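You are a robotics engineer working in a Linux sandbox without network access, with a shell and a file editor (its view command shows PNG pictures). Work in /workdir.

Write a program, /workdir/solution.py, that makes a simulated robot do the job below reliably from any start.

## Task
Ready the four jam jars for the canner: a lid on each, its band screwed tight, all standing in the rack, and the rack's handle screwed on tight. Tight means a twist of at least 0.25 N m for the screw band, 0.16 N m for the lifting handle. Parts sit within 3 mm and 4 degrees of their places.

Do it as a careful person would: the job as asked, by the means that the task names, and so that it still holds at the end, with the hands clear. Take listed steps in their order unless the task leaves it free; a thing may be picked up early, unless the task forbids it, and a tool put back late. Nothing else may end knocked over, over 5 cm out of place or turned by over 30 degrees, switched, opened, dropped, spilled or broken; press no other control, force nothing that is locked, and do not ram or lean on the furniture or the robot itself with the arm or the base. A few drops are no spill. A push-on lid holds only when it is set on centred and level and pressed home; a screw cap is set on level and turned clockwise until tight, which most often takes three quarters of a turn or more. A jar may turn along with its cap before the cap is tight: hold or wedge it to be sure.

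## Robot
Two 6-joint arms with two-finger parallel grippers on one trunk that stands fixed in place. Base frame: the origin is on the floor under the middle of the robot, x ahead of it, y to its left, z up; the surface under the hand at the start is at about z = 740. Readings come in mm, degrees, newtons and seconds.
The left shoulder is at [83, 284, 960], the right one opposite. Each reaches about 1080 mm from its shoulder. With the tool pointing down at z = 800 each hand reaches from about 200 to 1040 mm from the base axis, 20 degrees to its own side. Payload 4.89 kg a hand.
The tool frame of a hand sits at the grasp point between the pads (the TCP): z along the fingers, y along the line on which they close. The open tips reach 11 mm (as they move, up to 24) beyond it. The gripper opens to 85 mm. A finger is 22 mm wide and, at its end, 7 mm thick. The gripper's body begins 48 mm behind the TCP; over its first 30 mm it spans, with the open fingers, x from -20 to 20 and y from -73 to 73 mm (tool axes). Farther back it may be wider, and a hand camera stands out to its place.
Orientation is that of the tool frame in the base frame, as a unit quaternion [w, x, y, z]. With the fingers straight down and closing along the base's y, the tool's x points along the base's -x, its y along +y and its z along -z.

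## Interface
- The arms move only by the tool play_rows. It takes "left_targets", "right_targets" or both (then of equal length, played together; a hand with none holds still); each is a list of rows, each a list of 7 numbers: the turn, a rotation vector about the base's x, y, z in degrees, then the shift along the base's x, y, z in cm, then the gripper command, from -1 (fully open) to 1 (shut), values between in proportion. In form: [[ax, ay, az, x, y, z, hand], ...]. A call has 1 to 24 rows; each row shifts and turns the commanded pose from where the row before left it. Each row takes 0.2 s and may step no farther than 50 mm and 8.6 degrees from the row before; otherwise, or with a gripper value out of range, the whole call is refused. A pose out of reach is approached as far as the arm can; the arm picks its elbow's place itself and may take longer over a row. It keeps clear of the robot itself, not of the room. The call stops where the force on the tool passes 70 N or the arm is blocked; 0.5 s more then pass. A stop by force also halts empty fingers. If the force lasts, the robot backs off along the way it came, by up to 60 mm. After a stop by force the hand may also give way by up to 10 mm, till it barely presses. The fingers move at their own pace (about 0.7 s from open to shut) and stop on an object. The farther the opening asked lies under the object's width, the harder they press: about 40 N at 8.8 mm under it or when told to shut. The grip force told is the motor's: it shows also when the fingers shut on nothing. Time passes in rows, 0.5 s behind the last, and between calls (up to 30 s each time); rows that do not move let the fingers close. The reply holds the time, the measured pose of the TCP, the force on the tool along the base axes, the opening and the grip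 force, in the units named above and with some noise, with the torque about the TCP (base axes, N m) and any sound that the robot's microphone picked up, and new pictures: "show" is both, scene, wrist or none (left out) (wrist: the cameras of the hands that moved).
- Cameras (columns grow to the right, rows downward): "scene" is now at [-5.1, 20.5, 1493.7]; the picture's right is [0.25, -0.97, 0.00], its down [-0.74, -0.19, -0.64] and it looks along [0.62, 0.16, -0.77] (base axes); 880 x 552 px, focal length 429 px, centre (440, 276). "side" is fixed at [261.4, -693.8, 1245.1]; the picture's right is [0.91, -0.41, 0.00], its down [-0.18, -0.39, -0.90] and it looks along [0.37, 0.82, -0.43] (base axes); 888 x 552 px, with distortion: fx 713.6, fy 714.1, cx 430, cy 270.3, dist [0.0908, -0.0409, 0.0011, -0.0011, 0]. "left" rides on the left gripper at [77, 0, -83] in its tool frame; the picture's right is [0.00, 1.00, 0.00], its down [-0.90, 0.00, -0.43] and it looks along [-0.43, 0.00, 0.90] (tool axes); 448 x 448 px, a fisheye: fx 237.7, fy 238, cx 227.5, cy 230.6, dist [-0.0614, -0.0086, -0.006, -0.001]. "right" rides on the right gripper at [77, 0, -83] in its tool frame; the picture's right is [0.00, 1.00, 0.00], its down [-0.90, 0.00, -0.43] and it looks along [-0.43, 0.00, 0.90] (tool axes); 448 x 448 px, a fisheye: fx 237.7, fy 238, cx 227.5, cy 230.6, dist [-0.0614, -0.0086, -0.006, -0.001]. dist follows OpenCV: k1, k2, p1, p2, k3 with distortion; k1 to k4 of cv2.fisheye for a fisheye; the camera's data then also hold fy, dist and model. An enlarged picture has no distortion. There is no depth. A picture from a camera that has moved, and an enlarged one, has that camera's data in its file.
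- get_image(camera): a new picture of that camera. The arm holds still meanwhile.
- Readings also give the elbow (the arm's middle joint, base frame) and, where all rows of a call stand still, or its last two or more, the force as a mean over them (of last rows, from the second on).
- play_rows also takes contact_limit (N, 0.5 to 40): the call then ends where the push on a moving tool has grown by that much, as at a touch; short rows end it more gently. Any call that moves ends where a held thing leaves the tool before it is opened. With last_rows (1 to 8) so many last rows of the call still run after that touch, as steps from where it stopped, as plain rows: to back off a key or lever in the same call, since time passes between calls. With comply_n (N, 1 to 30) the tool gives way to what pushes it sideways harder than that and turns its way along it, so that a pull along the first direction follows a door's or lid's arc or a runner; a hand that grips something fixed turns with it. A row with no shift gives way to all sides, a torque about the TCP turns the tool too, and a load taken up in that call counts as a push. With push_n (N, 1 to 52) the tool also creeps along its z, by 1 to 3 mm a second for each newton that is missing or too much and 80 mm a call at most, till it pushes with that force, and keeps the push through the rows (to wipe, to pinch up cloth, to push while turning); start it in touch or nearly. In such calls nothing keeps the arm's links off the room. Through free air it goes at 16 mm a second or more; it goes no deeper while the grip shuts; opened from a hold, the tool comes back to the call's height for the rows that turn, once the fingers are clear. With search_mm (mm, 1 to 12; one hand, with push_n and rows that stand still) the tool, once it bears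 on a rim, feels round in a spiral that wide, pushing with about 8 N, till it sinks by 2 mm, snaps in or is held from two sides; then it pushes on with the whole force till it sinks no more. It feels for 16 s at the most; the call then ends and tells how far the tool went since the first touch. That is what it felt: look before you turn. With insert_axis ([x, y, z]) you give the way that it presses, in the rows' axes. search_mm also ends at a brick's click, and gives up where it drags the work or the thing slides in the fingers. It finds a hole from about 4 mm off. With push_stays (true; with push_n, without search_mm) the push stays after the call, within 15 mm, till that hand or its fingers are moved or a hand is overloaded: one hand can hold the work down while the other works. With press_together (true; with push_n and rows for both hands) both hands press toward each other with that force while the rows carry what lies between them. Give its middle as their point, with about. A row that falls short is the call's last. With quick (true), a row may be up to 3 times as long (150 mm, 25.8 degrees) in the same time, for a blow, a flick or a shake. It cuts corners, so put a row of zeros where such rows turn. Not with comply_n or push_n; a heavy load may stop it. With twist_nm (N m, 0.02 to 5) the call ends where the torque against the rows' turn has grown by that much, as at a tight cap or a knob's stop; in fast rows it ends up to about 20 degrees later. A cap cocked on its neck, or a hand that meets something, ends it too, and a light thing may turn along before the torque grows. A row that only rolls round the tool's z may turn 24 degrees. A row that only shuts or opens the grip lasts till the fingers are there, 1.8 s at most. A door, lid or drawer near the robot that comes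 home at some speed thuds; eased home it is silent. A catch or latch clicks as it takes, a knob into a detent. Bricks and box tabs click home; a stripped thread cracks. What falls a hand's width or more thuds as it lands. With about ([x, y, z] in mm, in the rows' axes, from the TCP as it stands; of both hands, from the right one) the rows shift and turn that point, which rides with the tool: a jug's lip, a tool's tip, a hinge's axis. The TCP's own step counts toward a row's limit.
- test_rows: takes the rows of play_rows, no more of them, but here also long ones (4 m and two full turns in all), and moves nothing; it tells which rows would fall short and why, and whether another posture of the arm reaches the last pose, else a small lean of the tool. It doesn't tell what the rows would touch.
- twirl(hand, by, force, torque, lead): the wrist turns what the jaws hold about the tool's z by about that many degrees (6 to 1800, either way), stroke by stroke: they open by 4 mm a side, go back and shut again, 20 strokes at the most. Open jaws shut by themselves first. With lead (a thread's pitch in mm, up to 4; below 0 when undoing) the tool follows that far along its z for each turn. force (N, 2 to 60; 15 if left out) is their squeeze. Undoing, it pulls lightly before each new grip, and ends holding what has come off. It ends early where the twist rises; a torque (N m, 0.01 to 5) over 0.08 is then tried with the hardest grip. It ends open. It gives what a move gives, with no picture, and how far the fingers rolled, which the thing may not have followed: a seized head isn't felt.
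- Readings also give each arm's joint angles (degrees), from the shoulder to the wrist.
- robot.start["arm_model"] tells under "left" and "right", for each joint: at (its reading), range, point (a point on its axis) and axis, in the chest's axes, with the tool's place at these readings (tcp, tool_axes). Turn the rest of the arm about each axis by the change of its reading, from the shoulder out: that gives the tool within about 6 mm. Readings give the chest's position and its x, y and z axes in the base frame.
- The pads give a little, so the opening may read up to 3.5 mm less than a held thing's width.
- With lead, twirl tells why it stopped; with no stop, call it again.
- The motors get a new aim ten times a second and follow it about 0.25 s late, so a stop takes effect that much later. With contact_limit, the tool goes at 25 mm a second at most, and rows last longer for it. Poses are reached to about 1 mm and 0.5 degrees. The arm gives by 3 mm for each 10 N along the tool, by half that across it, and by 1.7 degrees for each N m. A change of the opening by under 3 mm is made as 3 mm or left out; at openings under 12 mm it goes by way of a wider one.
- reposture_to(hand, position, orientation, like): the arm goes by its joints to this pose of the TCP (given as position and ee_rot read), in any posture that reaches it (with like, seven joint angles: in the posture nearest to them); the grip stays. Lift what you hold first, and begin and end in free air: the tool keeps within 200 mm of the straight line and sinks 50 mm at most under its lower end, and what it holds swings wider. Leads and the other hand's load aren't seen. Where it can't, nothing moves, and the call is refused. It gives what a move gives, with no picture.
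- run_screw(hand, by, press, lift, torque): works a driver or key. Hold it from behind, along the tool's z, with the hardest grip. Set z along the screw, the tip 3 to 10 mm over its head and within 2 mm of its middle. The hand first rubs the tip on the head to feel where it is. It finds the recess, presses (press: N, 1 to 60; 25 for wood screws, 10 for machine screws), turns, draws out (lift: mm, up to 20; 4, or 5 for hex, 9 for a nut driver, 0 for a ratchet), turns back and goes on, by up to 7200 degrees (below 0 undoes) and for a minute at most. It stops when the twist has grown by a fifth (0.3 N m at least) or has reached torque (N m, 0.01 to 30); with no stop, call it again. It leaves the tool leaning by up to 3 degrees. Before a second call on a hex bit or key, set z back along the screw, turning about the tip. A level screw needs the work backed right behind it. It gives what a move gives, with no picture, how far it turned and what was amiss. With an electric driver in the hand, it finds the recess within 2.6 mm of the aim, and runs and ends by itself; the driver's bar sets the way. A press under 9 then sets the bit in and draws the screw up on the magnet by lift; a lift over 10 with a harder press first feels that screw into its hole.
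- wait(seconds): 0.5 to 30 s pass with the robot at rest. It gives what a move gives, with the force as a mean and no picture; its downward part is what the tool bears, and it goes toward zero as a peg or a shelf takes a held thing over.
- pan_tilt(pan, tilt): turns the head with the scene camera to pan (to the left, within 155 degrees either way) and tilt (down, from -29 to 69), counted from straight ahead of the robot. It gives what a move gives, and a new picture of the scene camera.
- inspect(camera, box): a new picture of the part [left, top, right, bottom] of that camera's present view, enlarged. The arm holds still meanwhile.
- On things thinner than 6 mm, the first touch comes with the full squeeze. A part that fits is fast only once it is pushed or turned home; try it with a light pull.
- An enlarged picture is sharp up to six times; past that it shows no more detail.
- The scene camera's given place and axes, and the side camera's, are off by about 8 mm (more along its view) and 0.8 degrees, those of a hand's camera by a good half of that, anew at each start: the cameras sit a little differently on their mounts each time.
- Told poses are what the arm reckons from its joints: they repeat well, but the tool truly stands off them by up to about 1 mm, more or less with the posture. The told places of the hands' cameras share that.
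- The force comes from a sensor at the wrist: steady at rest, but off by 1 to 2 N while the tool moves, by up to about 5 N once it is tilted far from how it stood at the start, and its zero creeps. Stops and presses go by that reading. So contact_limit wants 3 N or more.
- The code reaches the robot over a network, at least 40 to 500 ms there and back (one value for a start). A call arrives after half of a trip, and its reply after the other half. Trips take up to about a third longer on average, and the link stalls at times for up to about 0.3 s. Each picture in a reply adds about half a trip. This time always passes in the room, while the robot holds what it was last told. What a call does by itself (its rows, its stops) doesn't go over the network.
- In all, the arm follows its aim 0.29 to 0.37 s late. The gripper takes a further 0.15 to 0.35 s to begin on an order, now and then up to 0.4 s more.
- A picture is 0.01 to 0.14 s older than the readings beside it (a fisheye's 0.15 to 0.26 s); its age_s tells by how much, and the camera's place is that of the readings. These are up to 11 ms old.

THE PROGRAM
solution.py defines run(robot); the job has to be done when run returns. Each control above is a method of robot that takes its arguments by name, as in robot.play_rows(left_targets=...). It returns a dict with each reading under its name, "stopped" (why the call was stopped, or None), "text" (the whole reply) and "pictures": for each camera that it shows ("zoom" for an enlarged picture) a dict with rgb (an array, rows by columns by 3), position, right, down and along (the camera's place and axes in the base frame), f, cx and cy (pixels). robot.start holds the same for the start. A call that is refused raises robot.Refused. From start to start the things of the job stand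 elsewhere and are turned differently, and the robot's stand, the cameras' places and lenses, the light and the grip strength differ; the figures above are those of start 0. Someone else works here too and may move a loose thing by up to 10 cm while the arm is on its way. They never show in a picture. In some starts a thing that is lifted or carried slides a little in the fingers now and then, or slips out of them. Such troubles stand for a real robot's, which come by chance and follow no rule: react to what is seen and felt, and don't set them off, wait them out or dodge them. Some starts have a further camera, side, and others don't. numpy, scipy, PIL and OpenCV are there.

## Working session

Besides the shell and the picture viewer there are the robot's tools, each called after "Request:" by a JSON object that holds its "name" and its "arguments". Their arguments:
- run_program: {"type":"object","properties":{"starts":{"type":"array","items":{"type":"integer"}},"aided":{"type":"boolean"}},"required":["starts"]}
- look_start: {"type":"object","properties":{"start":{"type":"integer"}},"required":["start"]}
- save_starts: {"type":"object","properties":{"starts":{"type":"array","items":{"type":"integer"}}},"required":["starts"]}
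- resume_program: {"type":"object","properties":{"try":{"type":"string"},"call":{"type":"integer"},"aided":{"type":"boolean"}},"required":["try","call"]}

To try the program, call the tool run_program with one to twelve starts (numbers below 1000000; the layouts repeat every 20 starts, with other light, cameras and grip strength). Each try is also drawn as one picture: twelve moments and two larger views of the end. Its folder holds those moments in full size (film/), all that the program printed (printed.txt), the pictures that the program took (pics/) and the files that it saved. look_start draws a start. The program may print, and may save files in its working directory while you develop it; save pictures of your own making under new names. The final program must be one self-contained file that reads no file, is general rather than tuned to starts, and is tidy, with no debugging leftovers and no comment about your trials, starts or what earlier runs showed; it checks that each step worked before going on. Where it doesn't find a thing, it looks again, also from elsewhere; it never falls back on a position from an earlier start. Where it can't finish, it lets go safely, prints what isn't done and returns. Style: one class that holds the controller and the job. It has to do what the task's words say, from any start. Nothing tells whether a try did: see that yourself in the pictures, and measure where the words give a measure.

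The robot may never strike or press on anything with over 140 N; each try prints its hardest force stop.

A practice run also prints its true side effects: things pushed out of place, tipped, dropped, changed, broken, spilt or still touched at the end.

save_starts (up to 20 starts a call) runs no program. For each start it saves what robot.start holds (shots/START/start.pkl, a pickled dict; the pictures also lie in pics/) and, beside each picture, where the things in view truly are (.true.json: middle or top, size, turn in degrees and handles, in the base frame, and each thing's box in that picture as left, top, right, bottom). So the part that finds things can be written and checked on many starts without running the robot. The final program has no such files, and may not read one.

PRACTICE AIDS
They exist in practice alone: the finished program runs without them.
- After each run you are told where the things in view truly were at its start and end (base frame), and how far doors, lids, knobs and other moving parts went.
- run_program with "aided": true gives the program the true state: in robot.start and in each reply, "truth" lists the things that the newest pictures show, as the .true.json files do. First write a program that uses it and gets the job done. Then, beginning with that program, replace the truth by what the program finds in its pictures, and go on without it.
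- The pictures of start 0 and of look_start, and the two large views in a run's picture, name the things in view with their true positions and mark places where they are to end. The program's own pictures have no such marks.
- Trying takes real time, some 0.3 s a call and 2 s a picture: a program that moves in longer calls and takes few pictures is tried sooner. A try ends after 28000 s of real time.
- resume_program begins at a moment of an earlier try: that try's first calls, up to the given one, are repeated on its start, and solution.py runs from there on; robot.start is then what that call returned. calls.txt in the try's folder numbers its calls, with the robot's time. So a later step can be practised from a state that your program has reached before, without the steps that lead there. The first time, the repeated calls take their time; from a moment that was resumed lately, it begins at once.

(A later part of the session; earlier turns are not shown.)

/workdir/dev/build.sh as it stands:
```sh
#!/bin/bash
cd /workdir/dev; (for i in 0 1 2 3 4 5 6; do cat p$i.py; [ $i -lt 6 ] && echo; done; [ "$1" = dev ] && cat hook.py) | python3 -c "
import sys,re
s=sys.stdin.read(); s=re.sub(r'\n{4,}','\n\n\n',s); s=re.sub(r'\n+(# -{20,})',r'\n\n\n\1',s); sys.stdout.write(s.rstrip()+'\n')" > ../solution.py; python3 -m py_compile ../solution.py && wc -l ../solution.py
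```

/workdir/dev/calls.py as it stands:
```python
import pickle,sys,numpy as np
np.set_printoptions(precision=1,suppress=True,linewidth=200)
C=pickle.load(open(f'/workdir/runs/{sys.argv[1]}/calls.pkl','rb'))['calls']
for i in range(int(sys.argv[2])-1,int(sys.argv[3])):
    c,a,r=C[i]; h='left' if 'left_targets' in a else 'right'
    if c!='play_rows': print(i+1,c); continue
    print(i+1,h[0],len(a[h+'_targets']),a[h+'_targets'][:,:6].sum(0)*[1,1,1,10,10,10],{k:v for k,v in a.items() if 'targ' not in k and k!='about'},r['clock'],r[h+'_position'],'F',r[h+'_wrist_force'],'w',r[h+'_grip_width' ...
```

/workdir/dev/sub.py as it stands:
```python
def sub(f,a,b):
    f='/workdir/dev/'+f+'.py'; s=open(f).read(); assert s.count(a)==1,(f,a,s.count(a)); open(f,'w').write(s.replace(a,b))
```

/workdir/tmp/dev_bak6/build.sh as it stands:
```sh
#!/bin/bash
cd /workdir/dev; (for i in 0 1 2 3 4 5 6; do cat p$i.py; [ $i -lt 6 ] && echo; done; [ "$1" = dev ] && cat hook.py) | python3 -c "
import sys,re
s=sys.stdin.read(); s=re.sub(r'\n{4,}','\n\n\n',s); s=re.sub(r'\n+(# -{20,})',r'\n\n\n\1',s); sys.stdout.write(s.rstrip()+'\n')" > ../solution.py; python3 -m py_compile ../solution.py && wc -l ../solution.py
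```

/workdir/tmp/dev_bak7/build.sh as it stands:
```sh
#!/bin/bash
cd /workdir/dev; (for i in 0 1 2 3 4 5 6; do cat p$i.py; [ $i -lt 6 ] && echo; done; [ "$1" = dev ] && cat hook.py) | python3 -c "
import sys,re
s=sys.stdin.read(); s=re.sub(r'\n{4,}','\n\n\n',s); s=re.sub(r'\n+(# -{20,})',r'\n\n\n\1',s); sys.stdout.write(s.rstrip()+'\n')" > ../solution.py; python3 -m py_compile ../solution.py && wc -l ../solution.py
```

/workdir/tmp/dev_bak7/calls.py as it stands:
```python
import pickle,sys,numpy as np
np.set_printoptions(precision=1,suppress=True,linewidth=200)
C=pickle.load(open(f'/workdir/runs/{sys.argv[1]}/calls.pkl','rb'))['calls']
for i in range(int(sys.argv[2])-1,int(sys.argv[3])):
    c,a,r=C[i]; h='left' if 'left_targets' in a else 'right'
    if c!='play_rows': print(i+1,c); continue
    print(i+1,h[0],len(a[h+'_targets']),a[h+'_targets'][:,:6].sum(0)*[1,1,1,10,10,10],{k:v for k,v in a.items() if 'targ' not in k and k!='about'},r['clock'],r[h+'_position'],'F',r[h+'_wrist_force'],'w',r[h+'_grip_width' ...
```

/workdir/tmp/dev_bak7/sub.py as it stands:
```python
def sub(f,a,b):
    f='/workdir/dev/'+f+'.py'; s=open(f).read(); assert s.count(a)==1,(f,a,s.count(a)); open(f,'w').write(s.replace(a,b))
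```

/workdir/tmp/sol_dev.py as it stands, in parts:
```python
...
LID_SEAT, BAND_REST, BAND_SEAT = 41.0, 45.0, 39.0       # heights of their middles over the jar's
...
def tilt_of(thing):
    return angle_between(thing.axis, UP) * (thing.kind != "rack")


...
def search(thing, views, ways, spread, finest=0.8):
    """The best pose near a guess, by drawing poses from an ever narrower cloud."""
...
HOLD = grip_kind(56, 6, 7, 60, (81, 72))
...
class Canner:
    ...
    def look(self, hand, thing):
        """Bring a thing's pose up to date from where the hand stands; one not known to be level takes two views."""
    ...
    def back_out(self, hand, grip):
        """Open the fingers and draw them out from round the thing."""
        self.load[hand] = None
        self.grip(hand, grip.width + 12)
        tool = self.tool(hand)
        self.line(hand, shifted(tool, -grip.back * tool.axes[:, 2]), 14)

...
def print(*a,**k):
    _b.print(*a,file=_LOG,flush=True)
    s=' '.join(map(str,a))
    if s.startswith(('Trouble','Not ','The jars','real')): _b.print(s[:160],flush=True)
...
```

```bash
cd /workdir; grep -v "    turn" runs/031_start294/log.txt | cut -c1-170 | head -150
```

```text
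  79 #41 calib right [-0.11, -0.04, -0.21, 1.71, 0.65, 5.09]
 114 #57 calib left [-0.47, 0.18, -0.46, -2.66, -2.11, -6.02]
 114 #57 stock missing [] 
     rack[669.6  71.4 740. ] t0 s1.66
     jar[724.5 465.4 788.8] t0 s1.62
     jar[504.7 310.  788.2] t0 s1.44
     jar[741.8 248.2 789.9] t1 s1.41
     jar[441.6 443.7 784.9] t13 s1.31
     lid[ 531.6 -134.3  766.1] t5 s1.51
     lid[ 621.5 -134.8  766.6] t2 s1.50
     lid[ 621.4 -224.7  766.6] t4 s1.50
     lid[ 531.6 -224.7  766.7] t3 s1.46
     band[632.9 465.3 759. ] t1 s1.71
     band[470.3 521.7 758.7] t1 s1.68
     band[ 642.2 -373.4  759.1] t2 s1.65
     band[ 497.8 -392.9  760. ] t6 s1.49
     handle[ 731.3 -145.4  807.8] t0 s0.98
 114 #57 TO_STATION 
 152 #61   look l jar[505.1 311.8 781. ] t180 s0.75 d [-0.3  1.1  1.8] n4  ERR[ 0.3  0.1 -0. ]/t0
 164 #65   grip l w 56.1 tilt 0 off [ 0.2  0.2 -0. ] F [-0.2, 0.6, 0.1]
 164 #66   ref [ 1.3 -0.6 -1. ] 0.1deg s0.73  TRUE[-0.2 -0.5 -0. ]/t0
 178 #71   lower l jar 0.3 F [-0.1, 0.3, -2.1] touch
 184 #75   look l jar[306.9  -2.3 781. ] t180 s0.85 d [ 0.1 -0.6 -0. ] n2  ERR[ 0.1 -0.6 -0. ]/t0
 184 #75 PUT_ON lid
 206 #80   look r lid[ 531.9 -225.   766. ] t0 s1.33 d [ 0.4 -0.4 -0.7] n3  ERR[-0.1 -0.  -0. ]/t0
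 219 #86   grip r w 48.4 tilt 0 off [-0.3  0.  -0.2] F [-0.2, 0.1, 0.7]
 219 #87   ref [-0.9 -0.4  1.5] 3.9deg s0.69  TRUE[-0.1 -0.1 -0. ]/t1
 226 #90   look r jar[303.7  -2.1 781. ] t0 s1.53 d [-0.4  0.5  0. ] n1  ERR[-0.3 -0.1 -0. ]/t0
 226 #91   load r lid slide [-0.  0.  0.] 0.0deg s0.69/0.74  ['0.74']  TRUE[-0.2 -0.5  0.1]/t1
 226 #91   INJECT lid [ 3.1 -0.3  0. ]
 235 #95   lower r lid 5.2 F [0.2, 0.7, 0.9] touch
 236 #97   load r lid slide [-0.  0.  0.] 0.0deg s0.69/0.77  ['0.77']  TRUE[-1.3  3.2 -0.4]/t1
 244 #101   lower r lid 0.3 F [0.9, 0.1, 0.0] touch
 249 #105   look r lid[303.1  -1.9 822.2] t0 s1.35 d [-0.6  0.2  0.2] n1  ERR[0.1 0.1 0.2]/t0
 249 #105 PUT_ON band
 263 #109   look r band[ 498.1 -393.6  757.5] t0 s1.51 d [ 0.3 -0.7 -2.5] n3  ERR[ 0.1  0.4 -0.5]/t0
 275 #114   grip r w 56.1 tilt 0 off [-0.1  0.  -0. ] F [-0.2, 0.4, 0.7]
 275 #115   ref [-0.  -0.4 -1.4] 0.2deg s0.89  TRUE[ 0.4 -0.2 -0.5]/t0
 282 #118   look r lidded[303.1  -2.  781. ] t0 s1.40 d [-0.6  0.1  0. ] n1  ERR[-0.9  0.  -0. ]/t0
 282 #119   load r band slide [-0.  0.  0.] 0.0deg s0.89/0.61  ['0.61', '0.72', '0.72', '0.72', '0.72']  TRUE[-0.1 -0.2 -1.1]/t1
 291 #122   lower r band -0.6 F [-0.2, 0.7, 0.5] touch
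 296 #126   look r band[303.1  -2.3 826.2] t0 s1.75 d [ 0.  -0.3  0.2] n1  ERR[ 0.1 -0.3  0.2]/t0
 296 #126 TIGHTEN 
 306 #129   look l banded[304.6  -1.4 781. ] t0 s1.18 d [1.5 0.6 0. ] n1  ERR[ 1.6  0.6 -0. ]/t0
 318 #134   grip l w 55.5 tilt 81 off [-0.  -0.  -0.4] F [0.5, 1.3, 2.1]
 326 #137   look r band[302.6  -2.9 825. ] t0 s1.70 d [-2.  -1.5 -1. ] n1  ERR[-0.4  0.1 -1. ]/t0
 338 #143   grip r w 56.7 tilt 0 off [ 0.5  0.2 -0.5] F [0.0, 0.1, 0.3]
 385 #163   look r band[302.5  -3.4 819.9] t0 s1.70 d [-0.1 -0.5 -0.1] n1  ERR[-0.5 -0.4 -0.1]/t0
 390 #165 TO_RACK 
 398 #168   look r closed[302.5  -3.5 781. ] t0 s1.71 d [ 0.1 -0.1  0. ] n1  ERR[-0.5 -0.5 -0. ]/t0
 412 #175   grip r w 56.4 tilt 0 off [0.2 0.4 0.7] F [0.0, 0.3, 0.6]
 412 #176   ref [ 0.8 -0.6  1.3] 1.7deg s0.58  TRUE[ 0.   0.4 -0. ]/t0
 419 #179   look r rack[670.4  70.  740. ] t0 s1.70 d [ 0.8 -1.3  0. ] n1  ERR[0.4 0.  0. ]/t0
 419 #180   load r closed slide [-0.  0.  0.] 0.0deg s0.58/0.49  ['0.49']  TRUE[ 0.1 -0.3 -0.3]/t0
 429 #183   lower r closed 0.4 F [-0.1, 0.4, -1.7] touch
 434 #187   look r closed[726.2 100.7 789. ] t0 s1.66 d [-0.1  0.2 -0. ] n1  ERR[-0.8 -0.3 -0. ]/t0
 434 #187 TO_STATION 
 450 #192   look l jar[722.1 464.1 781. ] t180 s0.81 d [-1.6 -0.9  1.2] n4  ERR[-0.  -0.5 -0. ]/t0
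 467 #199   grip l w 56.1 tilt 0 off [-0.7 -0.1 -0.2] F [0.0, 0.2, 0.6]
 467 #200   ref [ 0.6 -0.3 -0.6] 1.3deg s0.58  TRUE[-0.   0.6 -0. ]/t0
 482 #205   lower l jar 0.0 F [0.4, -0.5, -1.7] touch
 488 #209   look l jar[304.1  -3.1 781. ] t0 s1.38 d [ 0.1 -1.1 -0. ] n1  ERR[-0.9 -0.1 -0. ]/t0
 488 #209 PUT_ON lid
 505 #214   look r lid[ 622.  -224.8  766. ] t0 s1.33 d [ 0.6 -0.1 -0.6] n3  ERR[ 0.   0.2 -0. ]/t0
 516 #219   grip r w 48.4 tilt 0 off [-0.3 -0.   0.2] F [0.1, 0.4, 0.1]
 516 #220   ref [-0.7 -0.4  1.6] 4.1deg s0.68  TRUE[ 0.2 -0.1  0. ]/t0
 523 #223   look r jar[304.7  -2.6 781. ] t0 s1.52 d [0.6 0.4 0. ] n1  ERR[-0.3  0.4 -0. ]/t0
 523 #224   load r lid slide [-0.  0.  0.] 0.0deg s0.68/0.68  ['0.68']  TRUE[ 0.1 -0.5 -0.3]/t1
 531 #227   lower r lid 0.4 F [0.3, 0.7, 0.0] touch
 536 #231   look r lid[304.6  -2.9 822.8] t0 s1.35 d [-0.1 -0.3  0.8] n1  ERR[-0.4  0.1  0.8]/t0
 536 #231 PUT_ON band
 552 #236   look l band[470.4 522.  757.5] t0 s1.47 d [ 0.1  0.3 -1.2] n3  ERR[ 0.4  0.  -0.5]/t0
 566 #243   grip l w 56.4 tilt 0 off [-0.6 -0.4 -0.4] F [0.1, 0.6, -0.1]
 566 #244   ref [ 1.3 -0.4 -3.5] 0.3deg s0.82  TRUE[ 0.2  0.7 -0.5]/t1
 575 #247   look l lidded[303.4  -3.8 781. ] t0 s1.42 d [-1.4 -1.2  0. ] n1  ERR[-1.6 -0.8 -0. ]/t0
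 575 #248   load l band slide [-0.  0.  0.] 0.0deg s0.82/0.70  ['0.70']  TRUE[ 0.2  0.2 -1.1]/t1
 575 #248   INJECT band [1.2 2.2 0. ]
 583 #252   lower l band 9.5 F [-0.2, 0.1, 0.5] touch
 585 #254   load l band slide [ 0. -0. -0.] 0.0deg s0.82/0.70  ['0.70']  TRUE[ 1.2 -2.6 -0.6]/t1
 592 #258   lower l band 8.7 F [0.4, -0.2, 0.1] touch
 600 #263   lower l band -0.6 F [0.3, -0.2, 0.8] touch
 606 #267   look l band[302.9  -5.2 826.9] t0 s1.62 d [-0.5 -1.4  0.9] n1  ERR[-0.1 -1.2  0.9]/t0
 606 #267 TIGHTEN 
 615 #270   look r banded[302.9  -4.2 781. ] t0 s1.06 d [-0.5 -0.3  0. ] n1  ERR[-0.1 -0.2 -0. ]/t0
 629 #277   grip r w 56.1 tilt 81 off [ 0.5 -0.1 -0.6] F [3.9, 1.6, 3.3]
 634 #279   look l band[303.   -5.3 827.2] t0 s1.71 d [ 0.2 -1.1  1.2] n1  ERR[ 0.  -0.3  1.2]/t0
 642 #282   grip l w 56.7 tilt 0 off [ 0.3 -0.1 -0.5] F [-0.1, -2.3, 3.4]
 696 #306   look l band[303.6  -5.  822.1] t0 s1.65 d [0.6 0.3 2.1] n1  ERR[0.6 0.  2.1]/t0
 701 #308 TO_RACK 
 713 #311   look r closed[302.8  -5.2 781. ] t0 s1.63 d [-0.8 -0.2  0. ] n1  ERR[-0.2 -0.2 -0. ]/t0
 727 #318   grip r w 56.7 tilt 0 off [ 0.3 -0.1 -0.6] F [0.4, 0.8, -0.2]
 727 #319   ref [ 0.6 -0.3 -1.3] 0.5deg s0.67  TRUE[-0.2 -0.   0. ]/t0
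 733 #322   look r rack[670.2  70.8 740. ] t0 s1.43 d [-0.2  0.7  0. ] n1  ERR[0.2 0.8 0. ]/t0
 733 #323   load r closed slide [0. 0. 0.] 0.0deg s0.67/0.53  ['0.53', '0.69', '0.71', '0.70', '0.69']  TRUE[-0.9 -0.1  0.5]/t1
 745 #327   lower r closed 0.7 F [0.2, 0.6, -2.8] touch
 751 #331   look r closed[613.4  40.  789. ] t0 s1.56 d [-0.8 -0.4 -0. ] n1  ERR[-0.6  0.  -0. ]/t0
 751 #331 TO_STATION 
 766 #336   look l jar[739.7 248.3 790. ] t0 s1.32 d [-2.1  0.1  0.1] n3  ERR[-0.3 -0.7 -0. ]/t0
 777 #339   grip l w 55.5 tilt 0 off [-0.1  0.3 -0.2] F [0.1, -0.3, -0.2]
 777 #340   ref [ 1.3 -0.5 -1.2] 0.1deg s0.67  TRUE[ 0.1  0.5 -0. ]/t0
 792 #345   lower l jar 0.2 F [-0.1, 0.5, -2.8] touch
 798 #349   look l jar[304.1  -2.1 781. ] t0 s1.36 d [ 0.1 -0.1 -0. ] n1  ERR[-0.9 -0.1 -0. ]/t0
 798 #349 PUT_ON lid
 813 #354   look r lid[ 621.6 -135.   766. ] t0 s1.35 d [ 0.1 -0.2 -0.6] n3  ERR[-0.4  0.  -0. ]/t0
 824 #359   grip r w 48.4 tilt 0 off [ 0.  -0.2  0.1] F [-0.1, 0.0, 0.0]
 824 #360   ref [-0.6 -0.4  1.1] 3.9deg s0.70  TRUE[-0.3 -0.   0. ]/t0
 831 #363   look r jar[304.3  -2.1 781. ] t0 s1.52 d [ 0.2 -0.1  0. ] n1  ERR[-0.7 -0.1 -0. ]/t0
 831 #364   load r lid slide [-0. -0. -0.] 0.0deg s0.70/0.69  ['0.69']  TRUE[-0.3 -0.4 -0.4]/t0
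 840 #368   lower r lid 0.2 F [0.4, 0.3, 0.1] touch
 845 #372   look r lid[304.7  -1.8 822.8] t0 s1.38 d [0.5 0.3 0.8] n1  ERR[-0.3 -0.8  0.8]/t0
 845 #372 PUT_ON band
 860 #377   look l band[631.9 464.  757.5] t0 s1.41 d [-1.  -1.3 -1.5] n3  ERR[-0.1 -1.  -0.5]/t0
 873 #383   grip l w 56.7 tilt 0 off [ 0.1 -0.2  0.4] F [-0.5, 0.9, 0.3]
 873 #384   ref [ 1.4 -0.5 -3.3] 0.0deg s0.83  TRUE[ 1.  -0.7 -0.5]/t0
 881 #387   look l lidded[304.9  -1.  781. ] t0 s1.36 d [0.6 1.1 0. ] n1  ERR[-0.1  1.  -0. ]/t0
 881 #388   load l band slide [-0. -0. -0.] 0.0deg s0.83/0.77  ['0.77']  TRUE[ 1.4  0.2 -1. ]/t0
 881 #388   INJECT band [ 1.3 -2.6  0. ]
 888 #391   lower l band 9.2 F [-0.6, -0.4, 0.5] touch
 890 #393   load l band slide [0. 0. 0.] 0.0deg s0.83/0.69  ['0.69']  TRUE[ 1.6 -3.  -0.6]/t0
 897 #397   lower l band 8.4 F [-0.3, 0.7, 0.1] touch
 905 #402   lower l band 9.3 F [0.4, 0.1, 0.7] touch
 912 #407   lower l band 9.5 F [-0.5, 0.2, 1.0] touch
 917 #410   lower l band 9.3 F [-0.5, 0.5, 0.7] touch
 926 #415   lower l band 6.5 F [0.1, -0.7, -0.2] touch
 933 #420   lower l band 6.9 F [0.1, -0.7, -0.4] touch
 935 #422   load l band slide [ 0.  0. -0.] 0.0deg s0.83/0.74  ['0.74']  TRUE[ 1.3 -3.1 -0.8]/t0
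 940 #424   lower l band -0.3 F [-0.4, -0.6, -2.6] touch
 945 #428   look l band[305.2   2.5 828.2] t0 s1.43 d [0.3 3.6 2.2] n1  ERR[0.2 0.5 2.2]/t0
 945 #428 PUT_ON band
 950 #430   look l band[305.3   2.3 827.8] t0 s1.42 d [ 0.1 -0.2 -0.4] n1  ERR[0.3 0.3 1.8]/t0
 964 #437   grip l w 56.7 tilt 0 off [-0.3  0.3 -0.9] F [-0.3, 0.1, -0.2]
 964 #438   ref [ 0.8 -0.6 -1.2] 0.2deg s0.80  TRUE[-0.4 -0.1  1.8]/t0
 969 #441   look l lidded[305.3   3.1 781. ] t0 s1.49 d [0.4 4.1 0. ] n1  ERR[ 0.3  1.1 -0. ]/t0
 969 #442   load l band slide [ 0.  0. -0.] 0.0deg s0.80/0.79  ['0.79']  TRUE[ 0.2 -0.7  1.3]/t0
 969 #442   INJECT band [ 2.8 -0.3  0. ]
 976 #445   lower l band 10.6 F [0.4, 0.0, 0.2] touch
 978 #447   load l band slide [-0. -0. -0.] 0.0deg s0.80/0.75  ['0.75']  TRUE[-2.4 -2.4  1.6]/t0
 986 #451   lower l band 1.8 F [-0.5, -0.7, 0.8] touch
 991 #455   look l band[304.6   3.8 828. ] t0 s1.42 d [-0.7  0.8  2. ] n1  ERR[ 0.6 -0.2  2. ]/t0
 991 #455 TIGHTEN 
1001 #458   look l banded[305.7   5.  781. ] t0 s1.11 d [0.4 1.9 0. ] n1  ERR[ 1.7  1.  -0. ]/t0
1016 #465   grip l w 55.2 tilt 81 off [ 0.5 -0.4 -0.2] F [-0.3, 2.2, 2.7]
1024 #468   look r band[303.5   2.9 825.6] t0 s1.73 d [-2.2 -2.1 -0.4] n1  ERR[-0.5  0.9 -0.4]/t0
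1037 #475   grip r w 56.7 tilt 0 off [ 0.5  0.7 -0.5] F [0.1, 0.0, -0.5]
1091 #499   look r band[303.4   2.4 820.4] t0 s1.72 d [-0.2 -0.4  0.4] n1  ERR[-0.6 -0.6  0.4]/t0
1096 #501 TO_RACK 
1106 #504   look l closed[303.6   2.4 781. ] t0 s1.71 d [ 0.2 -0.1  0. ] n1  ERR[-0.4 -0.6 -0. ]/t0
1120 #511   grip l w 56.1 tilt 0 off [ 0.4 -0.2  0.4] F [-1.1, 0.3, 0.5]
1120 #512   ref [ 1.5 -0.5 -3.1] 0.3deg s0.64  TRUE[-0.5  0.1 -0. ]/t0
1127 #515   look l rack[670.9  69.3 740. ] t0 s1.25 d [ 0.8 -1.5  0. ] n1  ERR[ 0.9 -0.7  0. ]/t0
```

```bash
cd /workdir; python3 - <<'EOF'
import re,glob,numpy as np
E={}
for d in sorted(glob.glob('runs/0[23]*/log.txt')):
    for l in open(d):
        m=re.search(r'look (.) (lid|band|handle)\[(.*?)\] t(\d+) .*ERR\[(.*?)\]/t(\d+)',l)
        if m:
            z=float(m[3].split()[2]); e=[float(x) for x in m[5].split()]
            if z>815 and int(m[6])<2 and np.abs(e).max()<8: E.setdefault((d[5:17],m[1],m[2]),[]).append(e[2])
for k in ('lid','band','handle'):
    v=np.concatenate([x for key,x in E.items() if key[2]==k]); print(k,len(v),np.percentile(v,[0,1,5,50,95,99,100]))
    print('  ',sorted([(round(np.mean(x),1),key[0][-3:],key[1]) for key,x in E.items() if key[2]==k and abs(np.mean(x))>1.2]))
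EOF
```

```text
lid 196 [-1.4   -1.105 -0.625  0.3    1.425  2.6    2.7  ]
   [(np.float64(1.3), '246', 'l'), (np.float64(1.3), '289', 'l'), (np.float64(1.4), '285', 'l'), (np.float64(1.6), '263', 'l'), (np.float64(1.9), '228', 'l'), (np.float64(2.5), '294', 'l')]
band 568 [-1.8   -1.533 -1.1    0.1    1.3    2.033  2.9  ]
   [(np.float64(-1.4), '227', 'r'), (np.float64(1.3), '231', 'r'), (np.float64(1.3), '241', 'l'), (np.float64(1.4), '298', 'l'), (np.float64(1.5), '213', 'l'), (np.float64(1.5), '265', 'l'), (np.float64(1.6), '299', 'l'), (np.float64(1.7), '252', 'l'), (np.float64(1.7), '294', 'l'), (np.float64(2.3), '229', 'l')]
handle 39 [-0.8   -0.762 -0.61   0.9    3.35   3.862  3.9  ]
   [(np.float64(1.3), '213', 'r'), (np.float64(1.3), '227', 'l'), (np.float64(1.6), '219', 'r'), (np.float64(1.6), '224', 'r'), (np.float64(1.6), '287', 'r'), (np.float64(1.7), '286', 'l'), (np.float64(1.7), '289', 'r'), (np.float64(1.9), '283', 'r'), (np.float64(2.2), '237', 'r'), (np.float64(2.5), '298', 'l'), (np.float64(3.0), '226', 'l'), (np.float64(3.3), '290', 'r'), (np.float64(3.8), '258', 'l'), (np.float64(3.9), '246', 'l')]
```

```bash
cd /workdir; grep -h -E "lower . handle " runs/0[23]*/log.txt | awk '{print $6}' | sort -g | tr '\n' ' '; echo; grep -B3 -A22 "RAISED" runs/031_start289/log.txt | cut -c1-200 | grep -v "^     " ; grep -c "    turn" runs/031_start296/log.txt; grep "    turn" runs/031_start296/log.txt | tail -8 | cut -c1-150;  grep "    turn" runs/031_start291/log.txt | head -8 | cut -c1-150
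```

```text
-1.5 -1.3 -0.6 -0.5 -0.2 -0.2 -0.2 -0.1 -0.0 0.1 0.1 0.1 0.1 0.1 0.1 0.2 0.2 0.2 0.3 0.3 0.3 0.3 0.3 0.3 0.3 0.4 0.4 0.4 0.4 0.4 0.4 0.4 0.4 0.4 0.5 0.5 0.5 0.5 0.5 0.5 0.5 0.6 0.6 0.6 0.7 0.7 0.7 0.7 0.9 7.1 8.1 8.2 8.2 8.2 8.3 8.3 8.3 8.3 8.3 8.3 8.3 8.3 8.3 8.3 8.4 8.4 8.4 8.4 8.4 8.4 8.4 8.4 8.4 8.4 8.4 8.4 8.4 8.4 8.4 8.4 8.5 8.5 8.5 8.5 8.5 8.6 8.6 8.6 8.6 8.6 8.6 8.6 8.7 8.7 8.7 8.7 8.7 8.8 8.8 8.9 
 523 #267   look r lid[307.   -2.7 822.4] t0 s1.45 d [-0.8 -0.5  0.4] n1  ERR[-1.  -0.7  0.4]/t0
 523 #267 PUT_ON band
 535 #271   look r band[ 623.3 -279.7  757.5] t0 s1.51 d [ 1.7 -0.6 -2.2] n3  ERR[-0.7  0.3 -0.5]/t0
 543 #275 RAISED RuntimeError [('step', 1709), ('put_on', 1603), ('bring', 1510), ('fetch', 1390), ('take', 1364), ('close_on', 1342)] ['band[ 623.4 -280.   757.5] t0 s1.60', 'band[ 623.3 -279.7  757.
Trouble: the right hand met something on its way in
 592 #303 stock missing [] 
 592 #303 PUT_ON band
 614 #308   look l band[450.8 682.5 756.5] t14 s1.40 d [-1.2 -1.2  0.7] n3  ERR[-0.2  0.5  0.5]/t14
 625 #314   grip l w 56.9 tilt 7 off [-0.   0.3 -0.3] F [1.1, 0.1, 0.6]
 625 #315   ref [-0.1 -0.2 -0.7] 0.1deg s0.81  TRUE[ 0.5 -0.3  0.5]/t14
 633 #318   look l lidded[307.9  -1.8 781. ] t0 s1.32 d [-2.2 -1.4  0.2] n1  ERR[-0.1  0.2 -0. ]/t0
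 633 #319   load l band slide [ 0. -0. -0.] 0.0deg s0.81/0.76  ['0.76']  TRUE[0.8 0.1 0.3]/t1
 640 #323   lower l band 1.2 F [1.0, -0.5, 0.8] touch
 645 #327   look l band[307.9  -2.7 827.2] t0 s1.65 d [-0.  -0.9  1.2] n1  ERR[-0.1  0.3  1.2]/t0
 645 #327 TIGHTEN 
67
1234 #667     turn -1 roll 23 M 0.26 p [566.2  80.3 886.8] F [0.5, -0.9, 3.3] 
1235 #668     turn -1 roll 24 M 0.28 p [566.2  80.3 886.8] F [0.2, -1.5, 5.6] 
1236 #669     turn -1 roll 25 M 0.28 p [566.2  80.3 886.8] F [1.3, -1.3, 4.1] 
1238 #670     turn -1 roll 26 M 0.29 p [566.2  80.3 886.7] F [0.7, -1.1, 4.3] 
1238 #671     turn -1 roll 27 M 0.26 p [566.2  80.4 886.7] F [0.8, -1.0, 3.2] 
1240 #672     turn -1 roll 28 M 0.28 p [566.2  80.4 886.7] F [0.8, -1.6, 5.5] 
1240 #673     turn -1 roll 29 M 0.28 p [566.2  80.4 886.7] F [1.5, -0.8, 3.5] 
1242 #674     turn -1 roll 30 M 0.6 p [566.2  80.4 886.7] F [1.3, -1.0, 3.7] 
 310 #160     turn -295 roll -126 M 0.05 p [310.3  -0.7 838.2] F [1.3, -1.8, 9.9] 
 326 #166     turn -205 roll -37 M 0.03 p [310.2  -0.5 835.1] F [-0.7, -2.6, 8.0] 
 331 #167     turn -90 roll -85 M -0.18 p [310.5  -0.6 834.5] F [0.4, -1.3, 0.7] stop
 332 #168     turn -2 roll -87 M 0.21 p [310.6  -0.6 834.4] F [-0.3, 0.2, 5.6] 
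 333 #169     turn -1 roll -88 M 0.13 p [310.7  -0.7 834.4] F [-0.3, 0.2, 6.1] 
 334 #170     turn -2 roll -89 M 0.4 p [310.8  -0.7 834.4] F [-1.7, 0.1, 7.0] 
 335 #171     turn -1 roll -90 M 0.38 p [310.9  -0.7 834.3] F [-1.0, 0.7, 7.2] 
 336 #172     turn -1 roll -91 M 0.34 p [310.9  -0.7 834.3] F [-1.2, -0.5, 7.5] 
```

```bash
cd /workdir; grep -A12 "592 #303 stock" runs/031_start289/log.txt | cut -c1-100 | grep band; cat > tmp/ed.py <<'EOF'
import sys; sys.path.insert(0,'dev')
from sub import sub
sub('p6','''tool, above, past) < 4:''','''tool, above, past) < 3.5:''')
sub('p6','''        if np.hypot(*offset[:2]) < 2.5 and -3.5 < offset[2] < 2.2 and tilt_of(goal) < 3.5:''',
'''        if np.hypot(*offset[:2]) < 2.5 and abs(offset[2]) < 3.6 and tilt_of(goal) < 3.5:''')
sub('p6','''        band.centre[2] = jar.centre[2] + BAND_SEAT
        self.look(worker, band)
        self.back_out(holder, HOLD)
        if band.centre[2] > jar.centre[2] + BAND_SEAT + 3 or tilt_of(band) > 4:
''','''        before, seat = band.centre[2], jar.centre[2] + BAND_SEAT
        band.centre[2] = seat
        self.look(worker, band)
        self.back_out(holder, HOLD)
        if band.centre[2] > max(seat + 3, before - 4) or tilt_of(band) > 4:
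''')
sub('p6','''HANDLE_SEAT) > 5:''','''HANDLE_SEAT) > 6.5:''')
EOF
python3 tmp/ed.py; dev/build.sh; python3 dev/calls.py 031_start289 271 277 | cut -c1-260
```

```text
     band[583.9  28.4 755.4] t20 s1.49
     band[452.  683.7 755.7] t15 s1.26
     band[ 676.9 -272.1  756.8] t19 s1.58
 592 #303 PUT_ON band
1787 ../solution.py
271 inspect
272 r 5 [ -4.8  -2.5   5.3 -47.4 -14.2 -66.2] {} 539.3 [623.1, -279.2, 796.7] F [0.3, -0.2, 0.4] w 71.2 0.0 
273 r 1 [ 0.2  0.1  0.1  0.2 -0.5 -0.3] {} 540.4 [623.2, -279.3, 796.9] F [0.3, 0.1, 0.3] w 71.2 0.0 
274 r 1 [ 0.2  0.1  0.1  0.1 -0.4 -0.5] {} 541.4 [623.6, -280.3, 795.8] F [0.4, 0.0, 0.5] w 71.2 0.1 
275 r 5 [ -0.4  -0.    0.1  -0.3   0.6 -23.4] {'contact_limit': 6} 543.2 [623.9, -280.1, 782.6] F [0.0, -0.2, 2.2] w 71.2 0.3 stopped in row 5 (right hand): the force on the tool changed by as much as was asked; the commanded pose now lies on the row's line, a
276 r 1 [0. 0. 0. 0. 0. 0.] {} 544.7 [623.7, -280.0, 782.0] F [0.6, 0.0, 0.3] w 83.2 0.0 
277 r 7 [ 0.  -0.2  0.  -0.2 -0.1 60.6] {'contact_limit': 15} 548.0 [623.3, -279.9, 843.2] F [0.2, 0.2, -0.3] w 83.2 0.0 
```

```bash
cd /workdir; dev/build.sh; cp solution.py tmp/sol_final2.py; awk 'length>120' solution.py | wc -l; timeout 200 python3 -u dev/t2.py 107 | cut -c1-700
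```

```text
1787 ../solution.py
0
START 107 14
| ASIDE jar [l w56 tilt38] | ASIDE handle [r w10 tilt45] | [l w56 tilt0] | [r w48 tilt0] | [r w57 tilt0] | [r w56 tilt80] [l w57 tilt0] sweep 295 | [r w57 tilt0] | [l w56 tilt13] | [r w48 tilt0] | [l w57 tilt0] | [r w56 tilt80] [l w57 tilt0] sweep 295 | [r w57 tilt0] | [l w56 tilt0] | [r w48 tilt0] | [l w57 tilt0] | [r w56 tilt80] [l w57 tilt0] sweep 295 | [r w57 tilt0] | [l w56 tilt0] | [r w48 tilt0] | [r w57 tilt0] | [r w56 tilt80] [l w57 tilt0] sweep 295 | [l w57 tilt0] | [r w32 tilt0] sweep 295 | 
   [] station [456.  -2. 740.] sim 581 cpu 67
```

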